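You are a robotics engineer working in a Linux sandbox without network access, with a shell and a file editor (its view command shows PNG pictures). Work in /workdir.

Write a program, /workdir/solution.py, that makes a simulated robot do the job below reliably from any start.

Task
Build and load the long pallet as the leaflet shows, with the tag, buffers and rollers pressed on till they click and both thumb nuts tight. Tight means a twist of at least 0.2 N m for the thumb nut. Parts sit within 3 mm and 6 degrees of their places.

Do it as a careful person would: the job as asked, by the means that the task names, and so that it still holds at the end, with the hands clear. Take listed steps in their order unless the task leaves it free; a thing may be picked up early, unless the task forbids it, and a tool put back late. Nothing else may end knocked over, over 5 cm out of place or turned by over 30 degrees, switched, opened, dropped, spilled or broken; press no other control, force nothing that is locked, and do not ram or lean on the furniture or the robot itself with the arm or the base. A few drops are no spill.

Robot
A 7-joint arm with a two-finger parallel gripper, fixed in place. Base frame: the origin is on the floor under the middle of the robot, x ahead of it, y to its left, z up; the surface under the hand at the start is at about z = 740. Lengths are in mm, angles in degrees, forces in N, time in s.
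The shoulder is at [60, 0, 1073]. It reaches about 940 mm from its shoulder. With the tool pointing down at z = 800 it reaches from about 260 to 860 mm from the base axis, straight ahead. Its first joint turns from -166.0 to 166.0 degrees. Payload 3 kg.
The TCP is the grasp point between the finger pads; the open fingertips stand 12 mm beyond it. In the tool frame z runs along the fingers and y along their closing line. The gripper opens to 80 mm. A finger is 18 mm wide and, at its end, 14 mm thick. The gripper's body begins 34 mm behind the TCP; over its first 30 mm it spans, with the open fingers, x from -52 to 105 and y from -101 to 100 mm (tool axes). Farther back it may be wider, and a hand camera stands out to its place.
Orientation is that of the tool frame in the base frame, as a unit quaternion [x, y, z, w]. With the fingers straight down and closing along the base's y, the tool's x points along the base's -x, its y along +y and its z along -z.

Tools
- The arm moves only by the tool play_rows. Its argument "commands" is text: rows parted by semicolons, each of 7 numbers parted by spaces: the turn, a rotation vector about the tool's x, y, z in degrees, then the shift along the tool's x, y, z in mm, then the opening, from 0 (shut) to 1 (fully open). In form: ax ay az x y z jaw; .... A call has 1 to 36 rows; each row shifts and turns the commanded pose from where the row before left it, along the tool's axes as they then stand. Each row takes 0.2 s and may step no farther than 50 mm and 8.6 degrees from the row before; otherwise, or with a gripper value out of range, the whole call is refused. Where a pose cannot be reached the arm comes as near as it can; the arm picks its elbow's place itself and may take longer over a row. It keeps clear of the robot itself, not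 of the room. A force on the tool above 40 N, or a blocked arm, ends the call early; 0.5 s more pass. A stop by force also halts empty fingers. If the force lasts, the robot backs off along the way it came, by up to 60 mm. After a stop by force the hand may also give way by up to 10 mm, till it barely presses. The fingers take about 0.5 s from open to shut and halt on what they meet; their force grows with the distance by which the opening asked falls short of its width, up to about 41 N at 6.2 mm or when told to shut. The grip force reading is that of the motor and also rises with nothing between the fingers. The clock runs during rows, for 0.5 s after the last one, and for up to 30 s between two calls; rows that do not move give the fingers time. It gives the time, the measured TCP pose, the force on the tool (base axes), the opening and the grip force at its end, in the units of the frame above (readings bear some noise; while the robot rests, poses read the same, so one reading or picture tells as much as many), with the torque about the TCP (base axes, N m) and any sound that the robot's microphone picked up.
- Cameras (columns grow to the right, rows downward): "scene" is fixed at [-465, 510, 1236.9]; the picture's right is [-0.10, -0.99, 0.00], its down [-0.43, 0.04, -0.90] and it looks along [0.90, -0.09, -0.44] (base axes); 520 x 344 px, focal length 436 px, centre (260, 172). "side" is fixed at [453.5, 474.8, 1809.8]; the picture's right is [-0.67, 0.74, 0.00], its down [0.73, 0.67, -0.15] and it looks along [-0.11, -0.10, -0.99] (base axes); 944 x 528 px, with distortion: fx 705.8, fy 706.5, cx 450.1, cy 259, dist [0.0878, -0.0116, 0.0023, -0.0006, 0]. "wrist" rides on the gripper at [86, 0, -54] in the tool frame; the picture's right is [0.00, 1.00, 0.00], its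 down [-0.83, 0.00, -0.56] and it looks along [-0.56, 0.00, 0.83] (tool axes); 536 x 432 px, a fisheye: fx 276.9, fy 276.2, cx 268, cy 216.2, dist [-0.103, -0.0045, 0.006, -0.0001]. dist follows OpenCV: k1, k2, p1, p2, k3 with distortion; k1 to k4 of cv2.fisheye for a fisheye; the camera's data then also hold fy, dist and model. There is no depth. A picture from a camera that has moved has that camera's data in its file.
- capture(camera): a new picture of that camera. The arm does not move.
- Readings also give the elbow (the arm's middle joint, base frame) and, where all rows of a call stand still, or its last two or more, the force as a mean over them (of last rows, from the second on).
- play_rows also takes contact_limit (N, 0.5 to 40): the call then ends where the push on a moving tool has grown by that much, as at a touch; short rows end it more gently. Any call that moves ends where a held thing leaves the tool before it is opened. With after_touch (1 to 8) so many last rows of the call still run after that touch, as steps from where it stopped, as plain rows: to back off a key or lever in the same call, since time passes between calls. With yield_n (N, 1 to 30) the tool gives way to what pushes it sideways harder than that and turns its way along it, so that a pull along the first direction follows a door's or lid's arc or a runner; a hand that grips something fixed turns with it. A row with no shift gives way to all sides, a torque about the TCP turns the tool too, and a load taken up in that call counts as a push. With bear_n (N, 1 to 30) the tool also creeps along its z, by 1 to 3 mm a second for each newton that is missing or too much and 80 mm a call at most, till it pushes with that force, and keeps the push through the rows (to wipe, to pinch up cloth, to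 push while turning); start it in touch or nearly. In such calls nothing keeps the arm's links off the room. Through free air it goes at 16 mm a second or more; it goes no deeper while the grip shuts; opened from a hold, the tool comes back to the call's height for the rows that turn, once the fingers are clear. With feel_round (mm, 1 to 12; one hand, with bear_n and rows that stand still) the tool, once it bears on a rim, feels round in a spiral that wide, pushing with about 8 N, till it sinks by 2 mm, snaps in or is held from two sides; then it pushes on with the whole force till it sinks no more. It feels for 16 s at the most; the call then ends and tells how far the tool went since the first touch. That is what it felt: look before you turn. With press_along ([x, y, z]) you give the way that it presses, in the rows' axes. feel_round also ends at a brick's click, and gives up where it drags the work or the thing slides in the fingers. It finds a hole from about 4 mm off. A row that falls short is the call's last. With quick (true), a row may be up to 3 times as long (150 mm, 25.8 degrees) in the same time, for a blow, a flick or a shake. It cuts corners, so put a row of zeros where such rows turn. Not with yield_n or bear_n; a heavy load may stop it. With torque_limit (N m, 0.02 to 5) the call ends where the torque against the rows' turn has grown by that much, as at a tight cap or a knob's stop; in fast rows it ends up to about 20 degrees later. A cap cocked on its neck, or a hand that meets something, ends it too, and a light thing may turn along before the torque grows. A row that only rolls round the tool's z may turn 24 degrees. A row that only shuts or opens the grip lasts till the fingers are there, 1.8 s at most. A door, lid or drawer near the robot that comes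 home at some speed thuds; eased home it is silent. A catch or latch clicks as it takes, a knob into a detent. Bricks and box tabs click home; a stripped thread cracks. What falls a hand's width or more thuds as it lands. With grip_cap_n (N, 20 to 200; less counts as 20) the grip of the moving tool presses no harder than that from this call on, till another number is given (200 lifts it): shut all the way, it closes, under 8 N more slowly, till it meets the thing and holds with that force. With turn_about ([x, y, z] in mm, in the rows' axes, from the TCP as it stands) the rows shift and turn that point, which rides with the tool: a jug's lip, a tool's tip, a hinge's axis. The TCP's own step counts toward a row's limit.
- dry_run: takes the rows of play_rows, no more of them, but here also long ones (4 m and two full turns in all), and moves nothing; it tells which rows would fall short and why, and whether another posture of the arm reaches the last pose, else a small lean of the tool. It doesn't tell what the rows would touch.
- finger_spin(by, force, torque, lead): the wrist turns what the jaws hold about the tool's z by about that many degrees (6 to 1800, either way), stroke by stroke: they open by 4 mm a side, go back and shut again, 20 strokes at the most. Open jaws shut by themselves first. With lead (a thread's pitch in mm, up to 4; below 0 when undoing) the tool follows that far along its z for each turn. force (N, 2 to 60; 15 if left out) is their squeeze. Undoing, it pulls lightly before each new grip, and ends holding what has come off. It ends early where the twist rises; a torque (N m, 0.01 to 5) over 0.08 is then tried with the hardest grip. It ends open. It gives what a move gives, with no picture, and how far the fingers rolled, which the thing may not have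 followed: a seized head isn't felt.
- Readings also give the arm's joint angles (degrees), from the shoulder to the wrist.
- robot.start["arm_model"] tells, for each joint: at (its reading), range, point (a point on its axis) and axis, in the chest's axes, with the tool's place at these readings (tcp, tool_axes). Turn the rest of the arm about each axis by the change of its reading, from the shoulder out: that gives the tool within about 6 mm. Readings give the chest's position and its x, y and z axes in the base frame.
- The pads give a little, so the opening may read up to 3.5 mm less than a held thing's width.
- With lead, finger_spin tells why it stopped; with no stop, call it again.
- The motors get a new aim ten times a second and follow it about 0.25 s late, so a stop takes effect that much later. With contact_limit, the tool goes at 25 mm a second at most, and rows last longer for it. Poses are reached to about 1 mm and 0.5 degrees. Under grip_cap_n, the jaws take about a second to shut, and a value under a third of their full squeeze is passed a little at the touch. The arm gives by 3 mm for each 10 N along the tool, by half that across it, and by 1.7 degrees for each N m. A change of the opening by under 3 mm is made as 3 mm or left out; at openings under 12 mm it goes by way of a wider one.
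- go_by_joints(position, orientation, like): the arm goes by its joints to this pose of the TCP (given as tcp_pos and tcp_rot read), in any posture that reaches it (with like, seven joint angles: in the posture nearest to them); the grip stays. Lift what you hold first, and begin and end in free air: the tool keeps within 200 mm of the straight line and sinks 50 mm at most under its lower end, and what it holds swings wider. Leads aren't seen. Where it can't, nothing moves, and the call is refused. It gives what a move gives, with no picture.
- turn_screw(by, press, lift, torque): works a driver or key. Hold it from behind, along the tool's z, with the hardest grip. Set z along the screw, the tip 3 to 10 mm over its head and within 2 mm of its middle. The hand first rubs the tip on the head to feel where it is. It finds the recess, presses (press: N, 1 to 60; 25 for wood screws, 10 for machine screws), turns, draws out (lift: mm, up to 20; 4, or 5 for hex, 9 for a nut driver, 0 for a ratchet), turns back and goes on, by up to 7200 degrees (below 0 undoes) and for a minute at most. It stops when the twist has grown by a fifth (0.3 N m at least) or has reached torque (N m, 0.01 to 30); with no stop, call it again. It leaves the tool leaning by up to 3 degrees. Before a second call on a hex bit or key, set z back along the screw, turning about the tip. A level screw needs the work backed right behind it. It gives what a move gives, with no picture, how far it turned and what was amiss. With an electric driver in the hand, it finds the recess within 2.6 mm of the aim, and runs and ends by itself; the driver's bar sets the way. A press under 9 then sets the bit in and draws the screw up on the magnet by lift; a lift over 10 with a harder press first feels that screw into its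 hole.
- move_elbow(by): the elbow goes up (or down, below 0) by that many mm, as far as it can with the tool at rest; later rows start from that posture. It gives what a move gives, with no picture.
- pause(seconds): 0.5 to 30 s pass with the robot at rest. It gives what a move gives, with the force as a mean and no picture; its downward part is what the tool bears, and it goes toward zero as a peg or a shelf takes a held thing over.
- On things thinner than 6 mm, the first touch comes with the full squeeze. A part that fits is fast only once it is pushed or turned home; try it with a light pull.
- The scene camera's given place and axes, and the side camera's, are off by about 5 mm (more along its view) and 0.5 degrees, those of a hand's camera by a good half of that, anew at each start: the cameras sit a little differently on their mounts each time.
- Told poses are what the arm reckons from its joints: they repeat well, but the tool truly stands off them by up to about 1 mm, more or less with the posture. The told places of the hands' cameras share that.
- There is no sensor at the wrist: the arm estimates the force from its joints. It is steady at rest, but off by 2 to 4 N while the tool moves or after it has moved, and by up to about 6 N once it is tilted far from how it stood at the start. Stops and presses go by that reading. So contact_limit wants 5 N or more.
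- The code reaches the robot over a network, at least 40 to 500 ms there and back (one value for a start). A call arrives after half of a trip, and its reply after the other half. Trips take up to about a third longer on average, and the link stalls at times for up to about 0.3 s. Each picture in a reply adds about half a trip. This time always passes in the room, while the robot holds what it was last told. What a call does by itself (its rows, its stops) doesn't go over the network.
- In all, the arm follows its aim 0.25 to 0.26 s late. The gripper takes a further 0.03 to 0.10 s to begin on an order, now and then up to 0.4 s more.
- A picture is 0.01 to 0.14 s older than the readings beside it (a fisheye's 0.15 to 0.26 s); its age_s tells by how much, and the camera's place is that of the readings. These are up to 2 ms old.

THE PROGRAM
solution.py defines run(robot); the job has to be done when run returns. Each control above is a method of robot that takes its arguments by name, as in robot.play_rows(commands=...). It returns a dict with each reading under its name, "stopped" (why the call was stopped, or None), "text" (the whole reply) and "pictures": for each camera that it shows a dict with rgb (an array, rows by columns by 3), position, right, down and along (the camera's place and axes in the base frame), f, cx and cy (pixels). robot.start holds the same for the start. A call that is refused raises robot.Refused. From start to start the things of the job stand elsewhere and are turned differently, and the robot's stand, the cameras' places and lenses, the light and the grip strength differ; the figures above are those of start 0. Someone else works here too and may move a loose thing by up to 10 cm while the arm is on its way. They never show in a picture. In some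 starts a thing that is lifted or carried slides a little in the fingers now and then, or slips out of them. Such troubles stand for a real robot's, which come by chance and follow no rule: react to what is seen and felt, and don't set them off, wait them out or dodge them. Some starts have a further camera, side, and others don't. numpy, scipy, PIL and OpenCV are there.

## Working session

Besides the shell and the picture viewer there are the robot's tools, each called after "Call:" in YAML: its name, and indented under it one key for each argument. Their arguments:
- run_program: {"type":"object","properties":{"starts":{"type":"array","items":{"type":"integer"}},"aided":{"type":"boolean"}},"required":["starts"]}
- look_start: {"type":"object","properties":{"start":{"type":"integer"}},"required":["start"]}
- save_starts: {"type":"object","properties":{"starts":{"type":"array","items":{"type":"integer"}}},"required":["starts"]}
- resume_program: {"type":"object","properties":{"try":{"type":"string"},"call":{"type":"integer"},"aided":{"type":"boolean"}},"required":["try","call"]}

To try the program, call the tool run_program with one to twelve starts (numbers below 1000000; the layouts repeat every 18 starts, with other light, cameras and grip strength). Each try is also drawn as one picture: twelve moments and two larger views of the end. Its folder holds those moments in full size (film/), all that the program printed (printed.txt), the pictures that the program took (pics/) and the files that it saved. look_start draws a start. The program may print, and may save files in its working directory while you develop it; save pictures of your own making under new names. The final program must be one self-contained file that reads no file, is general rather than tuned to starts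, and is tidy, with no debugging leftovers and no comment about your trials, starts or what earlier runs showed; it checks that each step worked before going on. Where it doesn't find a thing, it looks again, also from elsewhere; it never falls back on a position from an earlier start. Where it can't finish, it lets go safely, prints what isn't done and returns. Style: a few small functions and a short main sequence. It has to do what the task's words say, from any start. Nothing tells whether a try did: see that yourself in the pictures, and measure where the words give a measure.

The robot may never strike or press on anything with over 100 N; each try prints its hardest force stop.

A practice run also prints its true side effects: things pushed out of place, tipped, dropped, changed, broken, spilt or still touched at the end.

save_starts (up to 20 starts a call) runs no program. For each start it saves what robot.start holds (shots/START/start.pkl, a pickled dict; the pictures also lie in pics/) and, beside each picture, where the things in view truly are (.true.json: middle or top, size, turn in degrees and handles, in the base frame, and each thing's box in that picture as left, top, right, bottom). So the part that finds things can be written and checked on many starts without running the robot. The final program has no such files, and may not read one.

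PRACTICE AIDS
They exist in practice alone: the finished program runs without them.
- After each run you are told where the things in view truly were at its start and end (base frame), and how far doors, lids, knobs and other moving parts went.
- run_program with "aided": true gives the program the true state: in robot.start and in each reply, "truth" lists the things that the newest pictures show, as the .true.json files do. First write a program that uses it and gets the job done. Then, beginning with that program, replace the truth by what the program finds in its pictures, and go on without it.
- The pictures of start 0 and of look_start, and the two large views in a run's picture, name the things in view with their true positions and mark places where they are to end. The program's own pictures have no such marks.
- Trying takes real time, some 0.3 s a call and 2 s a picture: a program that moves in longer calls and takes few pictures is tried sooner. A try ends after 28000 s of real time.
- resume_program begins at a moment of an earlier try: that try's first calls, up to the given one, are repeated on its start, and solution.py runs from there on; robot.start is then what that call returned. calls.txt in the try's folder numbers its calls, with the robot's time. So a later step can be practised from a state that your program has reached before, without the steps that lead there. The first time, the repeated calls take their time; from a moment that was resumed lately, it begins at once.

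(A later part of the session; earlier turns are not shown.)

```bash
cd /workdir; cat src/55_bench.py src/57_lost.py
```

```text
# ---------------------------------------------------------------- what lies on the bench

@dataclass(eq=False)
class Part:
    kind: Kind
    pose: np.ndarray
    in_stand: bool = False
    seat: tuple = None  # its place on the pallet, once it sits there
    views: tuple = ()
    quality: float = 0.5  # how well it fitted the views in which it was found
    fallen: bool = False  # it may lie anyhow, not just flat on the ground
    tight: bool = False

    def outline(self):
        return self.kind.shape.plus(self.kind.stand) if self.in_stand else self.kind.shape

    def middle(self):
        return at(self.pose, self.kind.shape.middle())

    def tilt(self):
        angle = angle_between(self.pose[:3, 2], UP)
        return min(angle, 180 - angle) if self.kind.flips else angle

    def overlaps(self, other):
        sizes = [min(p.kind.shape.size()[:2]) for p in (self, other)]
        return norm(self.middle() - other.middle()) < max(sum(sizes) / 2.5, 12)

    def within(self, other):
        """Whether much of it lies where the other part is."""
        core = 0.7 * at(self.pose, self.kind.shape.edges[:, :3]) + 0.3 * self.middle()
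        return other.outline().contains(at(inv(other.pose), core)).mean() > 0.4

    def turned_over(self):
        return replace(self, pose=self.pose @ frame(self.kind.waist * UP) @ self.kind.shape.flip())

    def edges_in(self, view):
        return len(self.kind.shape.seen_edges(at(inv(self.pose), view.eye[:3, 3])))

    def patterned(self, view):
        """Above 0 if the view shows a pattern on its top, below 0 if it shows the top to be blank."""
        length, width, height = self.kind.shape.size()
        patch = grid(np.linspace(-0.3, 0.3, 21) * length, np.linspace(-0.3, 0.3, 21) * width, [height])[:, :, 0]
        rgb, shown = view.onto(at(self.pose, patch))
        facing = np.cos(np.radians(angle_between(self.pose[:3, 2], view.eye[:3, 3] - at(self.pose, patch[10, 10]))))
        return max(facing - 0.3, 0) * (np.log(rgb[shown].sum(1) + 30).std() - 0.07) if shown.mean() > 0.5 else 0

    def oriented(self, views, believed):
        """The part, or the same turned over: as the pattern on its top shows or else as it was believed to point."""
        def evidence(part):
            return self.kind.pattern * sum(map(part.patterned, views)) + 0.005 * part.pose[:3, 2] @ believed
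        return max([self, self.turned_over()], key=evidence) if self.kind.even else self


def resting(shape, turn):
    """The pose of the shape turned so, with its middle over the origin and its lowest point at z = 0."""
    T = frame(turn=turn)
    return shifted(T, -np.r_[at(T, shape.middle())[:2], at(T, shape.corners())[:, 2].min()])


def ground(points, grow=0.0):
    """The height of the table, the board or the plate under points given in the pallet's frame."""
    on_board = (np.abs(points[..., :2] - BOARD_MIDDLE) < np.divide(BOARD_SIZE, 2) + grow).all(-1)
    on_plate = (np.abs(points[..., :2]) < np.divide(PLATE_SIZE, 2) + grow).all(-1)
    return np.where(on_plate, 0.0, np.where(on_board, BOARD_TOP, TABLE_TOP))


def fill(image, points, value):
    """Paints the convex hull of points given as (row, column)."""
    cv2.fillConvexPoly(image, cv2.convexHull(np.round(points[:, 1::-1] * 16).astype(np.int32)), value, shift=4)
    return image


def blob(size):
    return cv2.getStructuringElement(cv2.MORPH_ELLIPSE, (size, size))


class Terrain:
    """How high everything stands: a map with millimetre cells, in the pallet's frame."""
    CORNER, SIZE = np.array([-800, -450]), (1600, 900)

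    def __init__(self, pallet, things):
        self.pallet, self.to_map = pallet, frame((*-self.CORNER, 0)) @ inv(pallet)
        heights = np.full(self.SIZE, TABLE_TOP, np.float32)
        solids = [at(self.to_map @ pose, corners) for shape, pose in things for _, _, corners in shape.solids]
        for corners in sorted(solids, key=lambda c: c[:, 2].max()):
            fill(heights, corners, corners[:, 2].max())
        self.near, self.wide = cv2.dilate(heights, blob(3)), cv2.dilate(heights, blob(11))
        self.clear = cv2.distanceTransform((np.abs(heights - BOARD_TOP) < 1).astype(np.uint8), cv2.DIST_L2, 3)

    def under(self, heights, points):
        """The map's values at points given in its own frame."""
        i, j = (np.clip(np.rint(points[..., k]).astype(int), 0, self.SIZE[k] - 1) for k in (0, 1))
        return heights[i, j]

    def room(self, heights, poses, points):
        """For each pose, how far the lowest of the points that ride on it stays over the map."""
        placed = (at(self.to_map @ pose, points) for pose in poses)
        return np.array([(p[:, 2] - self.under(heights, p)).min() for p in placed])


def likeness(tints, tint):
    """How far colours speak for this tint rather than for the board's or the table's, from 0 to 1."""
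    def near(t):
        hue = 0.028 + 0.2 * np.hypot(t[0], t[1])
        return np.exp(-0.5 * (((tints - t) / (hue, hue, 0.4)) ** 2).sum(-1))
    own = near(tint)
    return own / (own + 0.02 + sum(near(t) for t in (BOARD_TINT, TABLE_TINT) if t != tint))


def is_table(tints):
    return norm(tints[..., :2] - TABLE_TINT[:2], axis=-1) < 0.08


def footprint(shape, T, cell):
    """A filter that takes the mean under the shape less most of the mean just round it."""
    half = int(norm(shape.size()) / 2 / cell) + 5
    inside = fill(np.zeros((2 * half + 1,) * 2, np.uint8), at(T, shape.corners()) / cell + half, 1)
    ring = cv2.dilate(inside, np.ones((9, 9))) - cv2.dilate(inside, np.ones((3, 3)))
    return (inside / inside.sum() - 0.7 * ring / ring.sum()).astype(np.float32)


def peaks(score, least, count):
    found = np.argwhere((score >= cv2.dilate(score, np.ones((11, 11)))) & (score > least))
    return sorted(map(tuple, found), key=lambda i: -score[i])[:count]


def showing(views, part):
    """The two nearest views that show the part."""
    shown = [v for v in views if v.shows(at(inv(v.eye), [part.middle()]))[0]]
    return sorted(shown, key=lambda v: norm(v.eye[:3, 3] - part.middle()))[:2]


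class Mosaic:
    """The bench's colours from above, in the pallet's frame, put together from several views."""
    CELL = 2.0

    def __init__(self, bench, views):
        eyes = at(inv(bench.pallet), [v.eye[:3, 3] for v in views])
        low, high = (eyes - 1.3 * eyes[:, 2:] - 60).min(0), (eyes + 1.3 * eyes[:, 2:] + 60).max(0)
        across, along = np.arange(low[0], high[0], self.CELL), np.arange(max(low[1], -300), high[1], self.CELL)
        self.points = grid(across, along, [0])[:, :, 0]
        self.points[..., 2] = np.maximum(ground(self.points), BOARD_TOP) + 10
        self.eyes = eyes
        total, weights = 0, 0
        for view, eye in zip(views, eyes):
            rgb, shown = view.onto(at(bench.pallet, self.points))
            weight = shown * (200 / norm(self.points - eye, axis=2)) ** 8
            total, weights = total + weight[..., None] * rgb, weights + weight
        self.shown = weights > 0
        self.tints = bench.tints(total / (weights[..., None] + 1e-12))

    def spots(self, i, j):
        """Where a part that shows in this cell may lie: on the board or the plate, or lower down on the table."""
        point = self.points[i, j]
        sight = point - min(self.eyes, key=lambda eye: norm(eye - point))
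        lower = point + sight * (TABLE_TOP - BOARD_TOP) / sight[2]
        inner = np.divide(BOARD_SIZE, 2) - 3
        upper = np.clip(point[:2], BOARD_MIDDLE - inner, BOARD_MIDDLE + inner)
        return [upper] * int(norm(upper - point[:2]) < 12) + [lower[:2]] * int(ground(lower) == TABLE_TOP)

    def likeness(self, tint):
        return (likeness(self.tints, tint) * self.shown).astype(np.float32)


class Bench:
    """What is known of the pallet, the parts and the things round them."""

    def __init__(self, pallet, views, close=()):
        self.pallet = pallet
        self.parts = []
        self.stands = []  # (shape, pose) of the holders that have been emptied
        self.doubted = []  # what looked like a part and was none
        self.searched = []  # spots that have been looked at in vain
        self.dragged = []  # from where and which way parts have been dragged
        front = at(pallet, grid(np.arange(-150, 151, 10), np.arange(-130, -85, 10), [BOARD_TOP])[:, :, 0])
        self.white = np.median(np.vstack([rgb[shown] for rgb, shown in (v.onto(front) for v in views)]), 0)
        mosaic = Mosaic(self, views)
        table = (is_table(mosaic.tints) & mosaic.shown).astype(np.float32)
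        self.table_edge = mosaic.points[0, np.argmax(table.sum(0) > 0.4 * mosaic.shown.sum(0) + 1), 1]
        self.fixtures = [(BOARD, pallet), self.find_leaflet(views), self.find_heaps(mosaic, table)]
        self.take_stock(views)
        self.first_views, self.first_parts = [*views, *close], [replace(part) for part in self.parts]

    def tints(self, rgb):
        f = np.log((rgb + 8) / (self.white + 8))
        return np.stack([f[..., 0] - f[..., 1], f[..., 2] - f[..., 1], f[..., 1]], -1)

    def things(self, without=None):
        return [(PALLET, self.pallet)] + [(p.outline(), p.pose) for p in self.parts if p is not without]

    def terrain(self, without=None):
        return Terrain(self.pallet, self.things(without) + self.fixtures + self.stands)

    def relocate(self, views):
        """Follows the pallet, with what sits on it, in case it has been pushed."""
        seated = [p for p in self.parts if p.seat]
        covers = [(p.kind.shape, p.pose) for p in seated]
        pallet, _ = max((fit(views, PALLET, self.pallet @ frame((x, y, 0)), (8, 8, 0.01, 0.01, 0.01, 3),
                             (12, 9, 6, 4, 3, 2, 1.5), covers) for x, y in [(0, 0), *disc(20, n=6)]), key=second)
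        if PALLET.apart(pallet, self.pallet) > 1.5:
            for part in seated:
                part.pose = pallet @ inv(self.pallet) @ part.pose
            self.pallet = pallet

    def find_leaflet(self, views):
        """The leaflet behind the board, as a staircase of boxes."""
        width, height = LEAFLET_SIZE
        along, up = np.linspace(-0.5, 0.5, 11) * (width - 12), range(15, 100, 20)
        inner = [(x, 3, 0) for x in along] + [(x, y, 0) for x in along[[0, -1]] for y in up]
        outer = [(x, -3, 0) for x in along] + [(x, y, 0) for x in (-width / 2 - 6, width / 2 + 6) for y in up]
        lean = frame(turn=(90 - LEAFLET_LEAN, 0, 0))

        def best(places):
            feet = [self.pallet @ frame((x, y, TABLE_TOP), (0, 0, yaw)) for x, y, yaw in places]
            points, score = np.array([at(foot @ lean, inner + outer) for foot in feet]), 0
            for rgb, shown in (view.onto(points) for view in views):
                table = (is_table(self.tints(rgb)) - 0.5) * shown
                score = score + table[:, len(inner):].sum(1) - table[:, :len(inner)].sum(1)
            return places[score.argmax()], feet[score.argmax()]

        place, _ = best(grid(np.arange(-250, 251, 14), np.arange(105, 200, 6), np.arange(-9, 10, 3)).reshape(-1, 3))
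        _, foot = best(place + grid(np.arange(-12, 13, 4), np.arange(-6, 7, 2), np.arange(-3, 4)).reshape(-1, 3))
        stairs = Shape(1000)
        for y, z in at(lean, [(0, s, 0) for s in range(10, height + 10, 10)])[:, 1:]:
            stairs.prism(rect(width + 8, 260 - 2 * y, 0, 125), 0, z)
        return stairs, foot

    def find_heaps(self, mosaic, table):
        """Big things on the table beside the board."""
        x, y = mosaic.points[..., 0], mosaic.points[..., 1]
        beside = (np.abs(x) > BOARD_SIZE[0] / 2 + 5) & (y > self.table_edge + 20) & mosaic.shown
        other = (beside & (cv2.blur(table, (5, 5)) < 0.3)).astype(np.uint8)
        big = cv2.morphologyEx(other, cv2.MORPH_OPEN, blob(33))
        inward = cv2.distanceTransform(big, cv2.DIST_L2, 3)[::5, ::5] * mosaic.CELL
        heaps = Shape(1000)
        for (x, y, _), depth in zip(mosaic.points[::5, ::5][inward > 0], inward[inward > 0]):
            heaps.prism(rect(10, 10, x, y), TABLE_TOP, TABLE_TOP + min(15 + depth, 55))
        return heaps, self.pallet

    def colouring(self, part, view):
        """How far the view has the part's colour within its outline, and how far just round it."""
        corners = [view.pixels(at(inv(view.eye) @ part.pose, c))[:, ::-1] for _, _, c in part.outline().solids]
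        inside = np.zeros(view.rgb.shape[:2], np.uint8)
        for c in corners:
            fill(inside, c, 1)
        ring = cv2.dilate(inside, np.ones((11, 11))) - cv2.dilate(inside, np.ones((5, 5)))
        return [likeness(self.tints(view.rgb[zone > 0]), part.kind.tint).sum() / max(zone.sum(), 1)
                for zone in (inside, ring)]

    def settled(self, part):
        """The pose near the part's own in which it comes to rest on the ground."""
        pose, slopes = inv(self.pallet) @ part.pose, grid(*[np.arange(-12, 13) / 12] * 2).reshape(-1, 2)
        for steepest in (0.3, 0.04):
            middle, points = at(pose, part.kind.shape.middle()), at(pose, part.kind.shape.edges[:, :3])
            points = points[points[:, 2] < points[:, 2].min() + 14][::2]
            rises = (ground(points) - points[:, 2] - steepest * slopes @ (points - middle)[:, :2].T).max(1)
            best = np.argmin(rises + 0.3 * steepest * norm(slopes, axis=1))
            turn = np.degrees(steepest * np.cross(np.r_[slopes[best], 0], UP))
            pose = frame(middle + rises[best] * UP, turn) @ frame(-middle) @ pose
        return self.pallet @ pose

    def footing(self, kind, pose):
        """1 for a part above the ground or in its own hole, and less the deeper it would be sunk into the ground."""
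        points = at(inv(self.pallet) @ pose, kind.shape.corners())
        floors = [z for *spot, z in kind.seats if z < 0 and norm(points.mean(0)[:2] - spot) < 6]
        depth = (min(floors, default=ground(points, -3)) - points[:, 2]).max()
        return np.exp(-(max(depth - 1, 0) / 4) ** 2)

    def rated(self, part, quality, views):
        """The quality of the part's edges in these views, lessened where its colour doesn't suit, and the part."""
        within, around = np.transpose([self.colouring(part, view) for view in views])
        return quality * np.mean(np.minimum(1, 1.6 * within) * (1 - 0.8 * around)), part

    def refine(self, part, views):
        """How well the part fits the views as it rests on the ground, and the part as fitted."""
        for reaches in ((7, 5, 3), (2, 1.5)):
            start = part.pose if part.in_stand else self.settled(part)
            pose, quality = fit(views, part.outline(), start, (6, 6, 0.02, 0.02, 0.02, 12), reaches, self.things())
            part = replace(part, pose=pose, views=tuple(views))
        return self.rated(part, quality, views)

    def aslant(self, part, view, earlier):
        """As `refine`, for a part that may lean on something. Earlier views help to tell how."""
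        shape, views = part.kind.shape, (view, *earlier[:2])
        pose, _ = fit(views, shape, part.pose, (6, 6, 4, 8, 8, 12), (7, 5, 3, 2, 1.5), self.things(), hops=30)
        pose, quality = fit([view], shape, pose, [0.2] * 6, (2, 1.5), self.things())
        return self.rated(replace(part, pose=pose, views=views), quality * self.footing(part.kind, pose), [view])

    def polish(self, part, views, shifts=(5, 10)):
        """Refines the part from starting poses all round its own."""
        best = self.refine(part, views)
        for shift in shifts:
            part = best[1]
            for k, (x, y) in enumerate(disc(2 * shift, n=6)):
                pose = frame(part.middle() + (x, y, 0), (0, 0, 4 * (k % 3 - 1))) @ frame(-part.middle()) @ part.pose
                best = max(best, self.refine(replace(part, pose=pose), views), key=first)
        return best

    def lying(self, kind, spot, yaw, turn):
        """Parts of that kind that rest on the side given by the turn, at a spot in the pallet's frame."""
        foot = self.pallet @ frame((*spot[:2], ground(spot)), (0, 0, yaw))
        one_sided = not kind.even and 0 < norm(turn) < 180
        return [Part(kind, foot @ spin(back) @ resting(kind.shape, turn)) for back in (0, 180)[:1 + one_sided]]

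    def guesses(self, kind, mosaic, free):
        """Parts of this kind, lying in any way, where the colours speak for one."""
        like = mosaic.likeness(kind.tint)
        for turn in ((0, 0, 0), *kind.rests):
            in_stand = kind.stand is not None and not any(turn)
            shape = kind.stand if in_stand else kind.shape
            yaws = [0] if kind.is_round and turn[1] % 180 == 0 else range(0, 180, 10)
            filters = [footprint(shape, spin(yaw) @ resting(kind.shape, turn), mosaic.CELL) for yaw in yaws]
            scores = np.array([cv2.filter2D(like, -1, f) for f in filters])
            for i, j in peaks(scores.max(0) * free, 0.25, len(kind.seats) + 4):
                for spot in mosaic.spots(i, j):
                    for part in self.lying(kind, spot, yaws[scores[:, i, j].argmax()], turn):
                        yield replace(part, in_stand=in_stand)

    def lacks(self, kind):
        return sum(p.kind is kind for p in self.parts) < len(kind.seats)

    def lacking(self):
        return list(filter(self.lacks, STEPS))

    def seated(self, seat):
        return next((p for p in self.parts if p.seat == seat), None)

    def strays(self):
        """The parts that have fallen on the plate."""
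        return [p for p in self.parts if p.fallen and ground(at(inv(self.pallet), p.middle())) == 0]

    def free_seat(self, kind):
        return min(kind.seats, key=lambda seat: self.seated(seat) is not None)

    def doubts(self, part):
        return sum(p.kind is part.kind and p.overlaps(part) for p in self.doubted)

    def candidates(self, views):
        """What may be one of the parts that are lacking, the likeliest first."""
        mosaic, terrain, found = Mosaic(self, views), Terrain(self.pallet, self.things() + self.fixtures), []
        tops = terrain.under(terrain.near, mosaic.points[..., :2] - terrain.CORNER)
        x, y = mosaic.points[..., 0], mosaic.points[..., 1]
        free = (tops < ground(mosaic.points) + 8) & (y > self.table_edge + 5) & (np.abs(x) < 580)
        for kind in self.lacking():
            for guess in self.guesses(kind, mosaic, free):
                nearest = showing(views, guess)
                if nearest:
                    quality, part = self.refine(guess, nearest)
                    quality, part = self.polish(part, nearest, [5]) if 0.15 < quality < 0.55 else (quality, part)
                    found.append(replace(part, quality=quality))
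        found = [part for part in found if part.quality > 0.28 and self.doubts(part) < 3]
        return sorted(found, key=lambda p: -p.quality * (1.4 if p.tilt() < 25 else 1) * 0.6 ** self.doubts(p))

    def review(self, views):
        """Forgets the loose parts that aren't where they were."""
        for part in [p for p in self.parts if p.seat is None and showing(views, p)]:
            self.parts.remove(part)
            quality, found = self.refine(part, showing(views, part))
            if quality > 0.7 * part.quality and not part.fallen:
                self.parts.append(found)

    def review_seats(self, views):
        """Forgets the flag and the dowels if they have been knocked out, as far as nothing covers their seats."""
        for part in [p for p in self.parts if p.seat and p.kind.stand]:
            terrain, covers = self.terrain(without=part), self.things(without=part)
            _, quality = fit(views, part.kind.shape, part.pose, (0.5, 0.5, 0.7, 1, 1, 0.5), (3, 2, 1.5), covers)
            if 0 < quality < 0.25 and terrain.under(terrain.wide, part.seat[:2] - terrain.CORNER) < 10:
                self.parts.remove(part)

    def take_stock(self, views):
        """Finds the parts that are lacking by their colours and outlines."""
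        for part in self.candidates(views):
            if self.lacks(part.kind) and not any(part.overlaps(p) or part.within(p) for p in self.parts):
                quality, part = self.polish(part, part.views)
                self.parts.append(replace(part, quality=quality))

    def examine(self, part, view):
        """The part as a close view shows it, or None if it isn't there."""
        if part.fallen:
            pose, quality = fit([view], part.kind.shape, part.pose, (2, 2, 0.3, 1, 1, 3), covers=self.things())
            return replace(part, pose=pose).oriented([view], pose[:3, 2]) if quality > 0.5 * part.quality else None
        (quality, found), others = self.polish(part, [view]), []
        if part.kind is NUT:
            quality, found = max((quality, found), self.polish(found.turned_over(), [view]),
                                 key=lambda pair: pair[0] * pair[1].edges_in(view) ** 0.4)
        if quality < 0.6 and part.kind.rests and not part.in_stand:
            spot = at(inv(self.pallet), found.middle())
            rough = [self.refine(p, [view]) for turn in ((0, 0, 0), *part.kind.rests)
                     for yaw in range(0, 180, 30) for p in self.lying(part.kind, spot, yaw, turn)]
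            others += [self.polish(p, [view]) for _, p in sorted(rough, key=first)[-3:]]
        if (quality < 0.6 or part.kind.is_long()) and not part.in_stand:
            others += [self.aslant(p, view, part.views) for p in (found, part)]
        quality, found = max([(1.15 * quality, found), *others], key=first)
        return found.oriented([view], part.pose[:3, 2]) if quality > 0.3 else None

    def astray(self, part, views):
        """How the views show the part to sit, if that is clearly not as it should. Else None."""
        shape, covers, long = part.kind.shape, self.things(without=part), part.kind.is_long()
        _, proper = fit(views, shape, part.pose, (0.3, 0.3, 0.7, 1, 1, 0.5), (3, 2, 1.5), covers, self.pallet)
        rises = np.arange(0, part.kind.mouth - at(inv(self.pallet), part.pose[:3, 3])[2] + 3, 4)
        pose, quality = max((fit(views, shape, shifted(part.pose, rise * UP), (1, 1, 3, 10, 10, 2), (7, 5, 3, 2, 1.5),
                                 covers, self.pallet, hops=10 * long) for rise in rises), key=second)
        if proper < 0.2 or (quality > (1.1 if long else 1.25) * proper and shape.apart(pose, part.pose) > 3):
            return Part(part.kind, pose, quality=quality, fallen=True)
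        return None


# ---------------------------------------------------------------- finding a part that fell or was moved

def novelty(view, earlier, pallet, soft):
    """How much each pixel differs from an earlier view from the same place: up to 1, or to `soft` in smooth areas."""
    points = at(pallet, grid(np.arange(-500, 501, 25), np.arange(-250, 151, 25), [-10]).reshape(-1, 3))
    points = points[view.shows(at(inv(view.eye), points))]
    warp, _ = cv2.estimateAffine2D(*(v.pixels(at(inv(v.eye), points)) for v in (earlier, view)))
    old = np.log(cv2.warpAffine(earlier.rgb, warp, view.rgb.shape[1::-1], borderMode=cv2.BORDER_REPLICATE) + 8)
    new = np.log(view.rgb + 8)
    new -= np.median((new - old)[50:380, 80:450], (0, 1))
    change = np.maximum(new - cv2.dilate(old, None), cv2.erode(old, None) - new).max(2)
    crisp_old, crisp_new = (np.abs((image - cv2.GaussianBlur(image, (0, 0), 2)).mean(2)) for image in (old, new))
    crisp = cv2.dilate(crisp_new - cv2.dilate(crisp_old, None), blob(7))
    return np.clip((change - 0.03) / 0.2, 0, 1) * np.interp(crisp, (0.01, 0.05), (soft, 1))


def silhouettes(view, parts, margin):
    """The pixels that the parts take up, with a margin in mm."""
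    mask = np.zeros(view.rgb.shape[:2], np.uint8)
    for part in parts:
        points = at(inv(view.eye) @ part.pose, part.outline().edges[:, :3])
        fill(mask, view.pixels(points[:, None] + np.c_[disc(2 * margin, n=8), np.zeros(8)]).reshape(-1, 2)[:, ::-1], 1)
    return mask > 0


class Changes:
    """Where the bench looks other than at first, as a part of that kind would make it, and no known part does."""

    def __init__(self, bench, views, kind):
        self.bench, self.views, self.kind, self.terrain, self.maps = bench, views, kind, bench.terrain(), []
        for view, earlier in zip(views, bench.first_views):
            known = silhouettes(view, bench.first_parts, 7) | silhouettes(view, bench.parts, 3)
            if np.hypot(*kind.tint[:2]) > 0.3:
                like = likeness(bench.tints(view.rgb), kind.tint)
                layers = like * np.maximum(novelty(view, earlier, bench.pallet, 1), known), np.ones_like(like)
            else:
                layers = novelty(view, earlier, bench.pallet, 1 if kind.is_long() else 0.5) * ~known, 1.0 - known
            self.maps.append((255 * np.dstack(layers)).astype(np.uint8))

    def amount(self, points):
        """How far the views agree that something new is at each of a sheet of points in the pallet's frame."""
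        total = 0
        for view, layers in zip(self.views, self.maps):
            q = at(inv(view.eye) @ self.bench.pallet, points)
            px = view.pixels(q).astype(np.float32)
            total = total + cv2.remap(layers, px, None, cv2.INTER_LINEAR) * (view.shows(q)[..., None] / 255)
        return total[..., 0] / (total[..., 1] + 0.7)

    def tops(self, points):
        return self.terrain.under(self.terrain.near, points[..., :2] - Terrain.CORNER)

    def spots(self):
        """Where the part may lie, in the pallet's frame, the likeliest first."""
        points = grid(np.arange(-560.0, 560, 2), np.arange(self.bench.table_edge, 200, 2), [0])[:, :, 0]
        points[..., 2] = self.tops(points) + min(self.kind.shape.size()) / 2
        score = cv2.GaussianBlur(self.amount(points), (0, 0), np.median(self.kind.shape.size()) / 6)
        found = [(score[i] * 0.6 ** sum(norm(points[i] - spot) < 20 for spot in self.bench.searched), points[i])
                 for i in peaks(score, 0.1, 12)]
        return [spot for _, spot in sorted(found, key=first, reverse=True)[:4]]

    def poses(self, spot, count=24):
        """Poses near the spot in which the part fills what has changed, each found by a random climb."""
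        shape = self.kind.shape
        reach = norm(shape.size()) / 2
        cell = max(1.5, reach / 25)
        across = np.arange(-1.6 * reach - 8, 1.6 * reach + 8, cell)
        points = grid(spot[0] + across, spot[1] + across, np.arange(TABLE_TOP - 3, 55, cell))
        amounts = self.amount(points.reshape(len(across), -1, 3)).reshape(points.shape[:3])
        amounts[points[..., 2] < self.tops(points) - 1] = -0.3
        skin = random.choice(shape.skin(3), 120) - shape.middle()

        def best(turns, places):
            p = skin @ turns.swapaxes(-1, -2) + places[..., None, :]
            cells = np.rint((p - points[0, 0, 0]) / cell).astype(int).clip(0, np.array(amounts.shape) - 1)
            afloat = np.maximum((p[..., 2] - self.tops(p)).min(-1) - 2, 0)
            k = (amounts[tuple(np.moveaxis(cells, -1, 0))].mean(-1) - afloat / 30).argmax(1)
            return turns[range(count), k], places[range(count), k]

        def turned(vectors):
            return Rotation.from_rotvec(vectors.reshape(-1, 3), degrees=True).as_matrix().reshape(*vectors.shape, 3)

        rests = random.choice([(0, 0, 0)] * 3 + [SIDE, END, OVER], (count, 1))
        rests = rests + random.normal(0, 1, (count, 150, 3)) * random.choice([2, 25], (count, 1, 1))
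        offsets = random.normal(0, reach / 4, (count, 150, 3)) * (1, 1, 0.6)
        turns, places = best(turned(random.uniform(0, 360, (count, 150, 1)) * UP) @ turned(rests), spot + offsets)
        for size in np.geomspace(1, 0.15, 10):
            jolts = size * random.normal(0, 1, (2, count, 30, 3)) * (np.arange(30) > 0)[:, None]
            turns, places = best(turned(jolts[0] * 150 / reach) @ turns[:, None], jolts[1] * 3 + places[:, None])
        poses = np.tile(np.eye(4), (count, 1, 1))
        poses[:, :3, :3], poses[:, :3, 3] = turns, places - turns @ shape.middle()
        return self.bench.pallet @ poses

    def identify(self, spot, close):
        """The part as it lies at the spot by the close views of it. Its quality tells how well they bear that out."""
        shape, covers = self.kind.shape, self.bench.things()
        middle, size, fits = frame(shape.middle()), shape.size(), []
        poses = np.vstack([self.poses(spot) for _ in range(3)])
        for _ in range(4):
            fits += [fit(close, shape, pose, (4, 4, 4, 15, 15, 15), (10, 7, 5, 3, 2), covers) for pose in poses]
            fits = sorted(fits, key=lambda pair: pair[1] * self.bench.footing(self.kind, pair[0]))[-5:]
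            poses = [pose @ middle @ frame(random.normal(0, 1 + size / 12), random.normal(0, 300 / size.max(), 3))
                     @ inv(middle) @ turn for pose, _ in fits for turn in [np.eye(4), shape.flip()] * 2]
        fits = [fit(close, shape, pose @ turn, (2, 2, 2, 8, 8, 8), covers=covers)
                for pose, _ in fits for turn in (np.eye(4), shape.flip())]
        parts = [Part(self.kind, pose, views=tuple(close), quality=quality, fallen=True) for pose, quality in fits]
        return max(parts, key=self.trust).oriented(close, UP)

    def trust(self, part):
        """How far the part is borne out by its edges, by its colour and by what else is known."""
        if any(map(part.within, self.bench.parts)):
            return 0.0
        colour = np.mean([self.bench.colouring(part, view)[0] for view in part.views])
        footing = self.bench.footing(part.kind, part.pose)
        return part.quality * min(1, 2.5 * colour) * footing * 0.8 ** self.bench.doubts(part)
```

```bash
cd /workdir; cat src/70_job.py
```

```text
# ---------------------------------------------------------------- handling parts

SURVEY = [(x, -85, 170) for x in (370, 230, 60, -110, -280)] + [(x, 45, 170) for x in (-230, 20, 280)]
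LOOK_FROM = 32.0  # the height over a part from which it is examined before it is gripped


def way_down(tool):
    """The direction nearest to straight down that keeps a part between the fingers."""
    way = tool[:3, 1] * tool[2, 1] - UP
    return way / norm(way)


class Worker:
    """Moves parts about the bench with the arm."""

    def __init__(self, robot):
        self.arm = Arm(robot)
        self.bench = self.hold = None
        self.searches = 0

    def start(self):
        pallet, close = calibrate(self.arm, find_pallet(self.arm))
        views = []
        for pos in SURVEY:
            self.arm.move(over(pallet, pos))
            views.append(self.arm.look())
        self.bench = Bench(pallet, views, close)

    def look_from(self, pose):
        """A picture from that pose, or from as much higher as the hand needs room."""
        terrain, self.arm.opening = self.bench.terrain(), 80.0
        room = terrain.room(terrain.wide, [pose], np.vstack([HAND, finger_skin(80)]))[0]
        self.travel(nearest_in_reach(shifted(pose, max(8 - room, 0) * UP), 5))
        return self.arm.look()

    def look_close(self, point, side=0, height=55):
        """A close picture of a point, with the hand turned by that much from the middle of its range."""
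        yaw = bearing(point - SHOULDER) + YAW_MIDDLE + side
        return self.look_from(nearest_in_reach(hand_pose(point + at(spin(yaw), (15, 0, height)), yaw)))

    def track_down(self, changes):
        """Looks closely at the places that have changed, and notes the part if it shows at one of them."""
        found, height = [], 70 if changes.kind.is_long() else 55
        for spot in changes.spots():
            close = [self.look_close(at(self.bench.pallet, spot), side, height) for side in (110, 0, -110)]
            found.append(changes.identify(spot, close))
            if changes.trust(found[-1]) > 0.55:
                break
            self.bench.searched.append(spot)
        self.bench.parts += [part for part in sorted(found, key=changes.trust)[-1:] if changes.trust(part) > 0.35]

    def search(self):
        """Looks for what has changed since the start and, if parts are still lacking then, looks from other places."""
        bench = self.bench
        views = [self.look_from(view.tool) for view in bench.first_views]
        bench.relocate(views[len(SURVEY):])
        bench.review(views[:len(SURVEY)])
        for kind in bench.lacking():
            self.track_down(Changes(bench, views, kind))
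        if not bench.lacking():
            bench.review_seats(views[len(SURVEY):])
        else:
            self.searches += 1
            shift, yaw = ((0, 0), (-70, 20), (70, -20))[self.searches % 3]
            bench.take_stock([self.look_from(over(bench.pallet, (x + shift, y, z), yaw)) for x, y, z in SURVEY])

    def travel(self, target):
        """Goes up, across and down to the target, clear of all on the bench, and higher while a part is lost."""
        arm, terrain = self.arm, self.bench.terrain()
        points = [HAND, finger_skin(round(self.hold.width if self.hold else arm.opening))]
        if self.hold:
            points.append(at(self.hold.held, self.hold.part.kind.shape.edges[:, :3]))
        path = np.array([arm.aim, *between(arm.aim, target, 8)])
        heights = np.maximum(terrain.wide, 0) if len(path) > 4 else terrain.wide
        margin = 45 if self.bench.lacking() and not self.hold else 12
        height = (path[:, 2, 3] + margin - terrain.room(heights, path, np.vstack(points))).max()
        corners = [shifted(T, (height - T[2, 3]) * UP) for T in (arm.aim, target) if height > T[2, 3]]
        arm.move(*corners, target, step=30 if self.hold else 45)

    def rise(self):
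        self.arm.move(shifted(self.arm.pose, -35 * way_down(self.arm.pose)), step=12)

    def choose(self, parts, seat):
        """A hold on one of the parts, or None, and whether it serves for the seat or only for moving the part."""
        for goal_seat in (seat, None):
            options = [option for part in parts for option in plans(self.bench, part, goal_seat, self.arm.aim)]
            for _, hold, goal in sorted(options, key=first)[:8]:
                if self.arm.reaches(hold.tool(), goal):
                    return hold, goal_seat is not None
        return None, False

    def confirm(self, part, view):
        """Puts the part as the close view shows it in the place of what was known of it."""
        self.bench.parts.remove(part)
        found = self.bench.examine(part, view)
        if found is None:
            self.bench.doubted.append(part)
            raise Trouble("it was not where it had been seen")
        self.bench.parts.append(found)
        return found

    def drag(self, part):
        """Draws a part aside under the fingertips, pushes it or tips it over, to where it can be gripped."""
        cost, tool, shift = min(drags(self.bench, part, self.arm.aim), key=lambda way: way[0] + 10 * random.random())
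        part.fallen = True
        self.bench.dragged.append((part.middle(), shift))
        if cost < np.inf:
            self.arm.opening = 0.0
            self.travel(tool)
            if self.arm.push(-16 * UP, 6, step=1.5):
                self.arm.draw(shift, 6)
            else:
                self.arm.push(1.1 * shift, 10)

    def approach(self, kind, seat):
        """Brings the open hand over a part of that kind and looks at it closely. Returns as `choose` does."""
        arm, parts = self.arm, [p for p in self.bench.parts if p.kind is kind and p.seat is None]
        if not parts:
            raise Trouble("it was not found")
        parts = [p for p in parts if p.fallen] or parts
        hold, serves = self.choose(parts, seat)
        for _ in range(3):
            if hold:
                arm.opening = hold.opening
                self.travel(shifted(hold.tool(), -LOOK_FROM * way_down(hold.tool())))
                part = self.confirm(hold.part, arm.look())
            else:
                part = self.confirm(parts[0], self.look_close(parts[0].middle()))
            hold, serves = self.choose([part], seat)
            if not hold:
                self.drag(part)
                raise Trouble("there was no room to grip it")
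            if norm((hold.tool() - arm.aim)[:2, 3]) < 25 and norm(turn_of(inv(arm.aim) @ hold.tool())) < 25:
                break
        arm.opening = hold.opening
        self.travel(shifted(hold.tool(), -22 * way_down(hold.tool())))
        return hold, serves

    def reach_down(self, tool):
        """Lowers the open hand to that pose."""
        self.arm.centre(tool, way_down(tool))
        self.arm.push(tool[:3, 3] - self.arm.pose[:3, 3], 8, step=5)
        if norm((self.arm.pose - tool)[:3, 3]) > 3:
            raise Trouble("the fingers met something on their way down")

    def grips(self, hold):
        """Whether the fingers stand as that hold would have them."""
        return -1.5 < hold.sense * (hold.width - self.arm.width) < 4.5

    def pick(self, hold):
        arm, part = self.arm, hold.part
        self.reach_down(hold.tool())
        if hold.grazes:
            arm.push(-6 * UP, 6, step=1)
            arm.move(shifted(arm.aim, UP))
        arm.grip(0 if hold.sense > 0 else hold.width + 11)
        if not self.grips(hold):
            arm.grip(hold.opening)
            raise Trouble("the fingers did not close on it")
        self.bench.parts.remove(part)
        if part.in_stand:
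            self.bench.stands.append((part.kind.stand, part.pose))
        off = at(inv(arm.pose), hold.tool()[:3, 3]) * (1, 0, 1)
        self.hold = replace(hold, held=shifted(hold.held, off), part=Part(part.kind, part.pose, quality=part.quality))

    def let_go(self, seat=None):
        """Opens the fingers a little and lifts the hand clear. Returns the part as it was left."""
        arm, hold, self.hold = self.arm, self.hold, None
        part = replace(hold.part, pose=self.bench.pallet @ frame(seat) if seat else arm.pose @ hold.held, seat=seat)
        self.bench.parts.append(part)
        arm.aim = arm.pose
        arm.grip(arm.width + hold.sense * (1 + RELEASE))
        self.rise()
        return part

    def set_down(self):
        """Puts the held part on a free spot of the board."""
        self.travel(shifted(self.arm.aim, 25 * UP))
        goal = spare_goal(self.bench, self.hold, self.bench.free_seat(self.hold.part.kind), self.arm.aim)
        if goal is not None:
            self.travel(shifted(goal, 12 * UP))
        self.arm.push(-(22 if goal is not None else 120) * UP, 6)
        self.let_go()

    def recover(self):
        """Gets the hand free and empty after a step went wrong."""
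        with suppress(Trouble):
            self.rise()
            if self.hold and self.grips(self.hold):
                self.set_down()
        if self.hold and self.grips(self.hold):
            self.arm.push(-150 * UP, 6)
            self.let_go()
        self.hold = None

    def leave(self):
        """Lets go of anything held, and takes the hand up and away from the work."""
        for _ in range(3):
            with suppress(Trouble, self.arm.robot.Refused):
                self.recover()
                return self.arm.move(shifted(self.arm.aim, 80 * UP))

    def sight(self):
        """Looks whether the held part has shifted in the fingers. Returns the pallet's pose as seen from here."""
        hold, bench, view = self.hold, self.bench, self.arm.look()
        shape, expected = hold.part.kind.shape, view.tool @ hold.held
        covers, long = bench.things(), hold.part.kind.is_long()
        near = fit([view], shape, expected, (0.7, 0.3, 0.7, 0.3, 1.5, 0.3), (3, 2, 1.5), covers, view.tool)
        far = fit([view], shape, expected, (4, 0.5, 4, 3 if long else 0.5, 10, 0.5), (12, 9, 7, 5, 3, 2, 1.5), covers,
                  view.tool, hops=25 * long)
        pose, quality = far if far[1] > 1.2 * near[1] else near
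        if quality < 0.25 or not self.grips(hold):
            raise Trouble("the part was not seen in the fingers")
        if shape.apart(pose, expected) > 2:
            hold.held = inv(view.tool) @ pose
        covers = [(shape, pose), *covers[1:]]
        return fit([view], PALLET, bench.pallet, (1, 1, 0.5, 0.01, 0.01, 0.3), (3, 2, 1.5), covers)[0]

    def line_up(self, seat):
        """Holds the part just over the mouth of its seat. Returns the tool's pose for the seat."""
        arm, depth = self.arm, self.hold.part.kind.mouth - seat[2]
        for _ in range(3):
            _, goal = min(goals(self.hold, seat, arm.aim, self.bench.terrain()), key=first, default=(0, None))
            if goal is None:
                raise Trouble("it can't be fitted as it is held")
            self.travel(shifted(goal, (depth + 12) * UP))
            held = self.hold.held
            goal = self.sight() @ inv(self.bench.pallet) @ goal
            if self.hold.held is held:
                arm.move(shifted(goal, (depth + 3.5) * UP), step=10)
                arm.centre(goal, UP)
                return goal
        raise Trouble("it keeps shifting in the fingers")

    def insert(self, seat):
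        """Lowers the held part onto its seat, and feels for the way in where it lands on a rim."""
        arm, kind, clicks = self.arm, self.hold.part.kind, self.arm.clicks

        def short(by):
            return arm.pose[2, 3] - bottom > by and arm.clicks == clicks

        for width in (2, 3, 4):
            bottom = self.line_up(seat)[2, 3]
            for force in (6, 7):
                if short(kind.allowance()):
                    arm.push((bottom - 5 - arm.pose[2, 3]) * UP, force, step=1.5)
            if short(kind.allowance()):
                arm.feel(width, kind.force)
            if kind.clicks and arm.clicks == clicks and not short(3):
                arm.push(-14 * UP, kind.force, step=1.5)
            if not short(2.5):
                return
        raise Trouble("it did not go onto its seat")

    def press(self, kind, seat, force):
        """Presses a part down on its seat with the fingertips."""
        arm, terrain, depth = self.arm, self.bench.terrain(), kind.mouth - seat[2]
        top = self.bench.pallet @ frame(seat) @ frame((0, 0, kind.shape.size()[2] + FINGERTIP))
        poses = np.array([top @ hand_pose((0, 0, 0), yaw, lean) for yaw in range(0, 360, 30) for lean in (-12, 0, 12)])
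        arm.opening = 11.0
        costs = pose_costs(shifted(poses, 6 * UP), arm.opening, terrain, terrain)
        costs += np.abs(wound(poses) - wound(arm.aim)) / 60
        self.travel(shifted(poses[costs.argmin()], (depth + 6) * UP))
        arm.centre(poses[costs.argmin()], UP)
        arm.push(-(depth + 24) * UP, force, step=1.5)
        self.rise()

    def inspect(self, part):
        """Looks at a part on the pallet from two sides. Returns as `Bench.astray` does."""
        front = at(inv(self.bench.pallet), part.middle()) * (1, 1, 0) + (0, -10, 70)
        return self.bench.astray(part, [self.arm.look(), self.look_from(over(self.bench.pallet, front))])

    def reach_nut(self, stud, height):
        """Puts the open fingers round the head of the nut whose foot is at that height."""
        pos = at(self.bench.pallet, (*stud, height + NUT.tip + FINGERTIP))
        tool = hand_pose(pos, bearing(pos - SHOULDER) + YAW_MIDDLE)
        self.arm.opening = NUT.shape.size()[0] + 10
        self.travel(shifted(tool, 20 * UP))
        self.reach_down(tool)

    def wring(self):
        """Turns the nut on with the hardest grip. Tells whether it bore the full twist."""
        arm = self.arm
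        arm.grip(0)
        bore = abs(arm.width - NUT.shape.size()[0]) < 4 and "torque" in (arm.roll(96, 4, torque_limit=NUT_PROOF) or "")
        if bore:
            arm.roll(20, 5)
        arm.grip(NUT.shape.size()[0] + 10)
        return bore
```

```bash
cd /workdir; cat dev/rec.py dev/snap.py dev/trace.py dev/drop.py dev/nospin.py dev/tdrag.py dev/full.py
```

```text
# ======== development only
import pickle, traceback
LIMIT=3000
PLAIN=('stopped','text','t','tcp_pos','tcp_rot','force','wrist_torque','gripper_width','grip_force','joint angles','elbow',"joints allow a turn about the tool's z of",'chest position','chest axes','truth','pictures','mean force','stops so far')
class Recorder:
    def __init__(self, robot):
        self._r=robot; self.start=robot.start; self.Refused=robot.Refused; self.log=[];self.keep('start',{},robot.start)
    def keep(self,name,kw,r):
        self.log.append(name);self.t=r.get('t',getattr(self,'t',0))
        with open('log.pk','ab') as f: pickle.dump((name,kw,{k:v for k,v in r.items() if k!='pictures'}),f)
    def __getattr__(self, name):
        f=getattr(self._r,name)
        def call(**kw):
            try: r=f(**kw)
            except Exception as e:
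                self.keep(name,kw,{'refused':str(e)}); raise
            self.keep(name,kw,r)
            if self.t>LIMIT: raise SystemExit('robot time is up')
            if name not in ('capture',):
                extra={k.replace('the tool went since the first touch','went'):v for k,v in r.items() if k not in PLAIN and not k.startswith('stopped')}
                opts=' '.join('%s=%s'%(k,np.round(v,2)) for k,v in kw.items() if k!='commands')
                stop=(r['stopped'] or '').replace('stopped in ','').replace('the force on the tool ','').split(';')[0].split(' (')[0][:70]
                note(' #%d'%(len(self.log)-1),name[:4],len(kw.get('commands','').split(';')),opts,'t',r.get('t'),r.get('tcp_pos'),'F',r.get('force'),'w',r.get('gripper_width'),stop,extra or '')
            else: note(' #%d'%(len(self.log)-1),'capture')
            return r
        return call
def note(*a):
    with open('notes.txt','a') as f: print(*a,file=f)
def recorded(main):
    def run(robot):
        np.set_printoptions(suppress=True,linewidth=200,precision=2)
        rec=Recorder(robot)
        try: main(rec)
        finally:
            import resource;note('MEMORY',resource.getrusage(0).ru_maxrss>>10,'cpu',int(resource.getrusage(0).ru_utime))
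    return run

class _Snaps(list):
    def append(s,x):
        s[:]=[x]
        with open('snaps.pk','ab') as f: pickle.dump(x,f)
SNAPS=_Snaps()
def _p(p): return dict(kind=STEPS.index(p.kind),pose=p.pose.copy(),in_stand=p.in_stand,seat=p.seat,views=[v.call for v in p.views],quality=p.quality,fallen=p.fallen)
_look=Arm.look
def _dlook(self):
    v=_look(self); r=self.robot; v.call=(len(r.log)-1) if 'i' not in vars(r) else r.i
    SNAPS.append(('look',v.call,self.correction,self.mount,self.width)); return v
Arm.look=_dlook
def _wrap(cls,name,info):
    f=getattr(cls,name)
    def g(self,*a,**k):
        b=self if cls is Bench else self.bench
        if not hasattr(b,'white'): return f(self,*a,**k)
        d=dict(pallet=b.pallet.copy(),parts=[_p(p) for p in b.parts],white=b.white,after=SNAPS[-1][1],**info(self,*a))
        SNAPS.append((name,SNAPS[-1][1],d)); return f(self,*a,**k)
    setattr(cls,name,g)
_wrap(Bench,'examine',lambda s,part,view:dict(part=_p(part),view=view.call))
_wrap(Bench,'take_stock',lambda s,views:dict(views=[v.call for v in views]))
_wrap(Bench,'astray',lambda s,part,views:dict(part=_p(part),index=s.parts.index(part),views=[v.call for v in views]))
_wrap(Bench,'review',lambda s,views:dict(views=[v.call for v in views]))
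_ci=lambda s:dict(kind=STEPS.index(s.kind),views=[v.call for v in s.views],first=[v.call for v in s.bench.first_views],first_parts=[_p(p) for p in s.bench.first_parts])
_wrap(Changes,'spots',_ci)
_wrap(Changes,'identify',lambda s,spot,close:dict(spot=spot,close=[v.call for v in close],**_ci(s)))
_wrap(Worker,'choose',lambda s,parts,seat:dict(idx=[s.bench.parts.index(p) for p in parts],seat=seat,now=s.arm.aim.copy(),fixtures=[f[1] for f in s.bench.fixtures[3:]]))
_wrap(Worker,'sight',lambda s,*a:dict(part=_p(s.hold.part),held=s.hold.held.copy()))
_wrap(Worker,'insert',lambda s,seat,*a:dict(part=_p(s.hold.part),held=s.hold.held.copy(),seat=seat))
def snapped(main): return main

def _trace(cls,name,fmt):
    f=getattr(cls,name)
    def g(self,*a,**k):
        pre=getattr(getattr(self,'hold',None),'held',None)
        try: r=f(self,*a,**k)
        except Trouble as e:
            if not getattr(e,'noted',0): note('TROUBLE in',name,e);e.noted=1
            raise
        s=fmt(self,r,pre,*a,**k)
        if s: note(s)
        return r
    setattr(cls,name,g)
_G={}
def _loc(b,p): return at(inv(b.pallet),p.middle()).round(1)
def _ch(s,r,pre,parts,seat):
    h=r[0]
    if h is None: return 'NOWAY %s at %s'%(parts[0].kind.name,_loc(s.bench,parts[0]))
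    return 'plan %s %s cost %.1f lean %d wound %d open %d at %s tilt %d'%(h.part.kind.name,seat if r[1] else 'MOVE',h.cost,lean_of(h.tool()),wound(h.tool()),h.opening,_loc(s.bench,h.part),h.part.tilt())
_trace(Worker,'choose',_ch)
_trace(Bench,'examine',lambda s,r,pre,p,v:'examined None' if r is None else 'examined %s tilt %d'%(r.middle()-p.middle(),r.tilt()))
_trace(Bench,'take_stock',lambda s,r,pre,v:'STOCK '+' '.join('%s(%d,%d)%.2f%s'%(p.kind.name[:3],*_loc(s,p)[:2],p.quality,'/%d'%p.tilt() if p.tilt()>5 else '') for p in s.parts if p.seat is None)+' LACKS '*any(map(s.lacks,STEPS)))
_trace(Bench,'astray',lambda s,r,pre,p,v:'sits %s'%p.kind.name if r is None else 'ASTRAY %s %s tilt %d'%(p.kind.name,r.middle()-p.middle(),r.tilt()))
def _si(s,r,pre):
    h=s.hold;m=h.part.kind.shape.middle()
    return 'sight pallet %s'%at(inv(s.bench.pallet),r[:3,3])+('' if h.held is pre else ' SHIFTED %s %s'%(at(h.held,m)-at(pre,m),turn_of(h.held@inv(pre))))
_trace(Worker,'sight',_si)
def _lu(s,r,pre,seat): _G['goal']=r;_G['name']=s.hold.part.kind.name;return 'lined %s lean %d'%(_off(s.arm),lean_of(r))
def _off(arm):
    g=_G['goal'];d=(arm.pose-g)[:3,3];x=g[:3,0]*(1,1,0);x/=norm(x);return np.array([d@x,d@g[:3,1],d[2]]).round(1)
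_trace(Worker,'line_up',_lu)
_trace(Arm,'push',lambda s,r,pre,by,force,step=0:'I %s push%d %s'%(_G['name'],force,_off(s)) if 'goal' in _G else '')
_trace(Arm,'feel',lambda s,r,pre,w,force:'I %s FEEL%d %s'%(_G['name'],w,_off(s)))
_trace(Worker,'insert',lambda s,r,pre,seat:_G.pop('goal') is None and '')
_trace(Worker,'recover',lambda s,r,pre:'recovered')
_trace(Worker,'set_down',lambda s,r,pre:'SET DOWN at %s'%_loc(s.bench,s.bench.parts[-1]))
_trace(Worker,'press',lambda s,r,pre,k,seat,f:'PRESS %s %d clicks %d'%(k.name,f,s.arm.clicks))
_trace(Arm,'screw',lambda s,r,pre,by:'SPIN %s'%(r,))
_trace(Worker,'wring',lambda s,r,pre:'WRING %s'%r)
_trace(Changes,'spots',lambda s,r,pre:'spots %s %s'%(s.kind.name,np.round(r).tolist()))
_trace(Changes,'identify',lambda s,r,pre,spot,close:'IDENT %s at %s tilt %d trust %.2f'%(r.kind.name,_loc(s.bench,r),r.tilt(),s.trust(r)))
_trace(Arm,'draw',lambda s,r,pre,by,force:'DRAG by %s'%by.round())
def _rl(s,r,pre,v):
    p=_G.setdefault('pallet0',s.pallet)
    return '' if p is s.pallet else 'PALLET at %s %s'%((inv(p)@s.pallet)[:3,3],turn_of(inv(p)@s.pallet))
_trace(Bench,'relocate',_rl)
_tstock=Bench.take_stock
def _ts(s,v): _G.setdefault('pallet0',s.pallet);return _tstock(s,v)
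Bench.take_stock=_ts
_at=attempt
def attempt(worker,kind,seat):
    try: _at(worker,kind,seat)
    except Trouble: raise
    except Exception as e: note('GAVE UP',kind.name,e);note(traceback.format_exc());raise
    if (kind,seat) not in to_do(worker): note('DONE',kind.name)
_trace(Bench,'review_seats',lambda s,r,pre,v:'TROUBLE in seats KNOCKED OUT %s'%[k.name for k in s.lacking()] if s.lacking() else '')
for _n in ('approach','pick','search','inspect','start','let_go','reach_nut'): _trace(Worker,_n,lambda *a,**k:_G.pop('goal',0) is None and '')

_DROPPED=set();_RNG={}
_line_up=Worker.line_up
def _dline_up(self,seat):
    kind=self.hold.part.kind;key=(kind.name,seat)
    rng=_RNG.setdefault('r',np.random.default_rng(int(abs(self.bench.pallet[:3,3].sum())*1e4)))
    if key not in _DROPPED:
        _DROPPED.add(key)
        if rng.random()<{'tag':.4,'flag':.4,'roller':.15,'blue strip':.45,'orange strip':.45}.get(kind.name,.27): self.arm.dropping=kind.name
    return _line_up(self,seat)
Worker.line_up=_dline_up
_play=Arm.play
def _dplay(self,poses,**o):
    name=getattr(self,'dropping',None)
    if name and not o and len(poses)>3:
        self.dropping=None;rng=_RNG['r'];poses=poses[:36];n=len(poses)
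        k=int(n-1-rng.integers(1,4) if rng.random()<.5 else rng.integers(n//4,n-1))
        rows=self.rows(poses[:k+3]).split('; ');self.opening=min(80,self.width+12)
        rows=rows[:k]+[r.rsplit(' ',1)[0]+' %.3f'%(self.opening/80) for r in rows[k:]]
        self.read(self.robot.play_rows(commands='; '.join(rows)));self.aim=self.pose
        note('DROP',name,k,'of',n);raise Trouble('dropped')
    return _play(self,poses,**o)
Arm.play=_dplay
def tighten(worker,nut): return True
run=snapped(recorded(run))

def _truth(w,kind,near):
    log=w.arm.robot
    r=log.pause(seconds=.5);T=[t for t in r['truth'] if kind.name.split()[-1] in t['name']]
    t=min(T,key=lambda t:norm(near-t['centre']),default=None)
    return t and (t['centre'],t['tilt'],t['yaw'])
def _drag(w,kind):
    p=min([p for p in w.bench.parts if p.kind is kind],key=lambda p:norm(p.middle()-SHOULDER))
    p=w.confirm(p,w.look_close(p.middle()));a=_truth(w,kind,p.middle())
    w.drag(p);w.rise();w.look_close(p.middle());b=_truth(w,kind,p.middle());note('DRAGGED',kind.name,a,b)
    p.pose=shifted(p.pose,(np.array(b[0])-a[0]));return p
def _lay(w,kind):
    hold,_=w.approach(kind,kind.seats[0]);w.pick(hold);w.travel(shifted(w.arm.aim,30*UP))
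    yaw=bearing(w.bench.pallet[:3,3]-SHOULDER)+YAW_MIDDLE
    P=hand_pose(at(w.bench.pallet,(random.uniform(-20,20),0,45)),yaw,40);w.travel(P);w.arm.grip(50);w.hold=None;w.rise();w.search()
_main=run
def _test(robot):
    L=layout_of(robot)
    if L not in (1,2,3): return _main(robot)
    w=Worker(robot);w.start()
    def attempt(f,*a):
        try: f(w,*a)
        except Trouble as e: note('GAVE UP',e);w.recover()
    if L==1:
        for kind in (TAG,BUFFER,ROLLER,NUT,BLUE,BLOCK): attempt(_drag,kind)
    for kind in {1:(),2:(FLAG,DOWEL),3:(DOWEL,FLAG)}[L]:
        attempt(_lay,kind)
        if L==3: 
            attempt(lambda w:(lambda p:note('DRAGGED?',_truth(w,kind,p.middle()),w.drag(p),w.rise(),w.look_close(p.middle()) and 0,_truth(w,kind,p.middle())))([p for p in w.bench.parts if p.kind is kind and p.fallen][0]));w.search()
        attempt(fill_seat,kind,kind.seats[0])
    w.leave()
run=_test
run=snapped(recorded(run))
```

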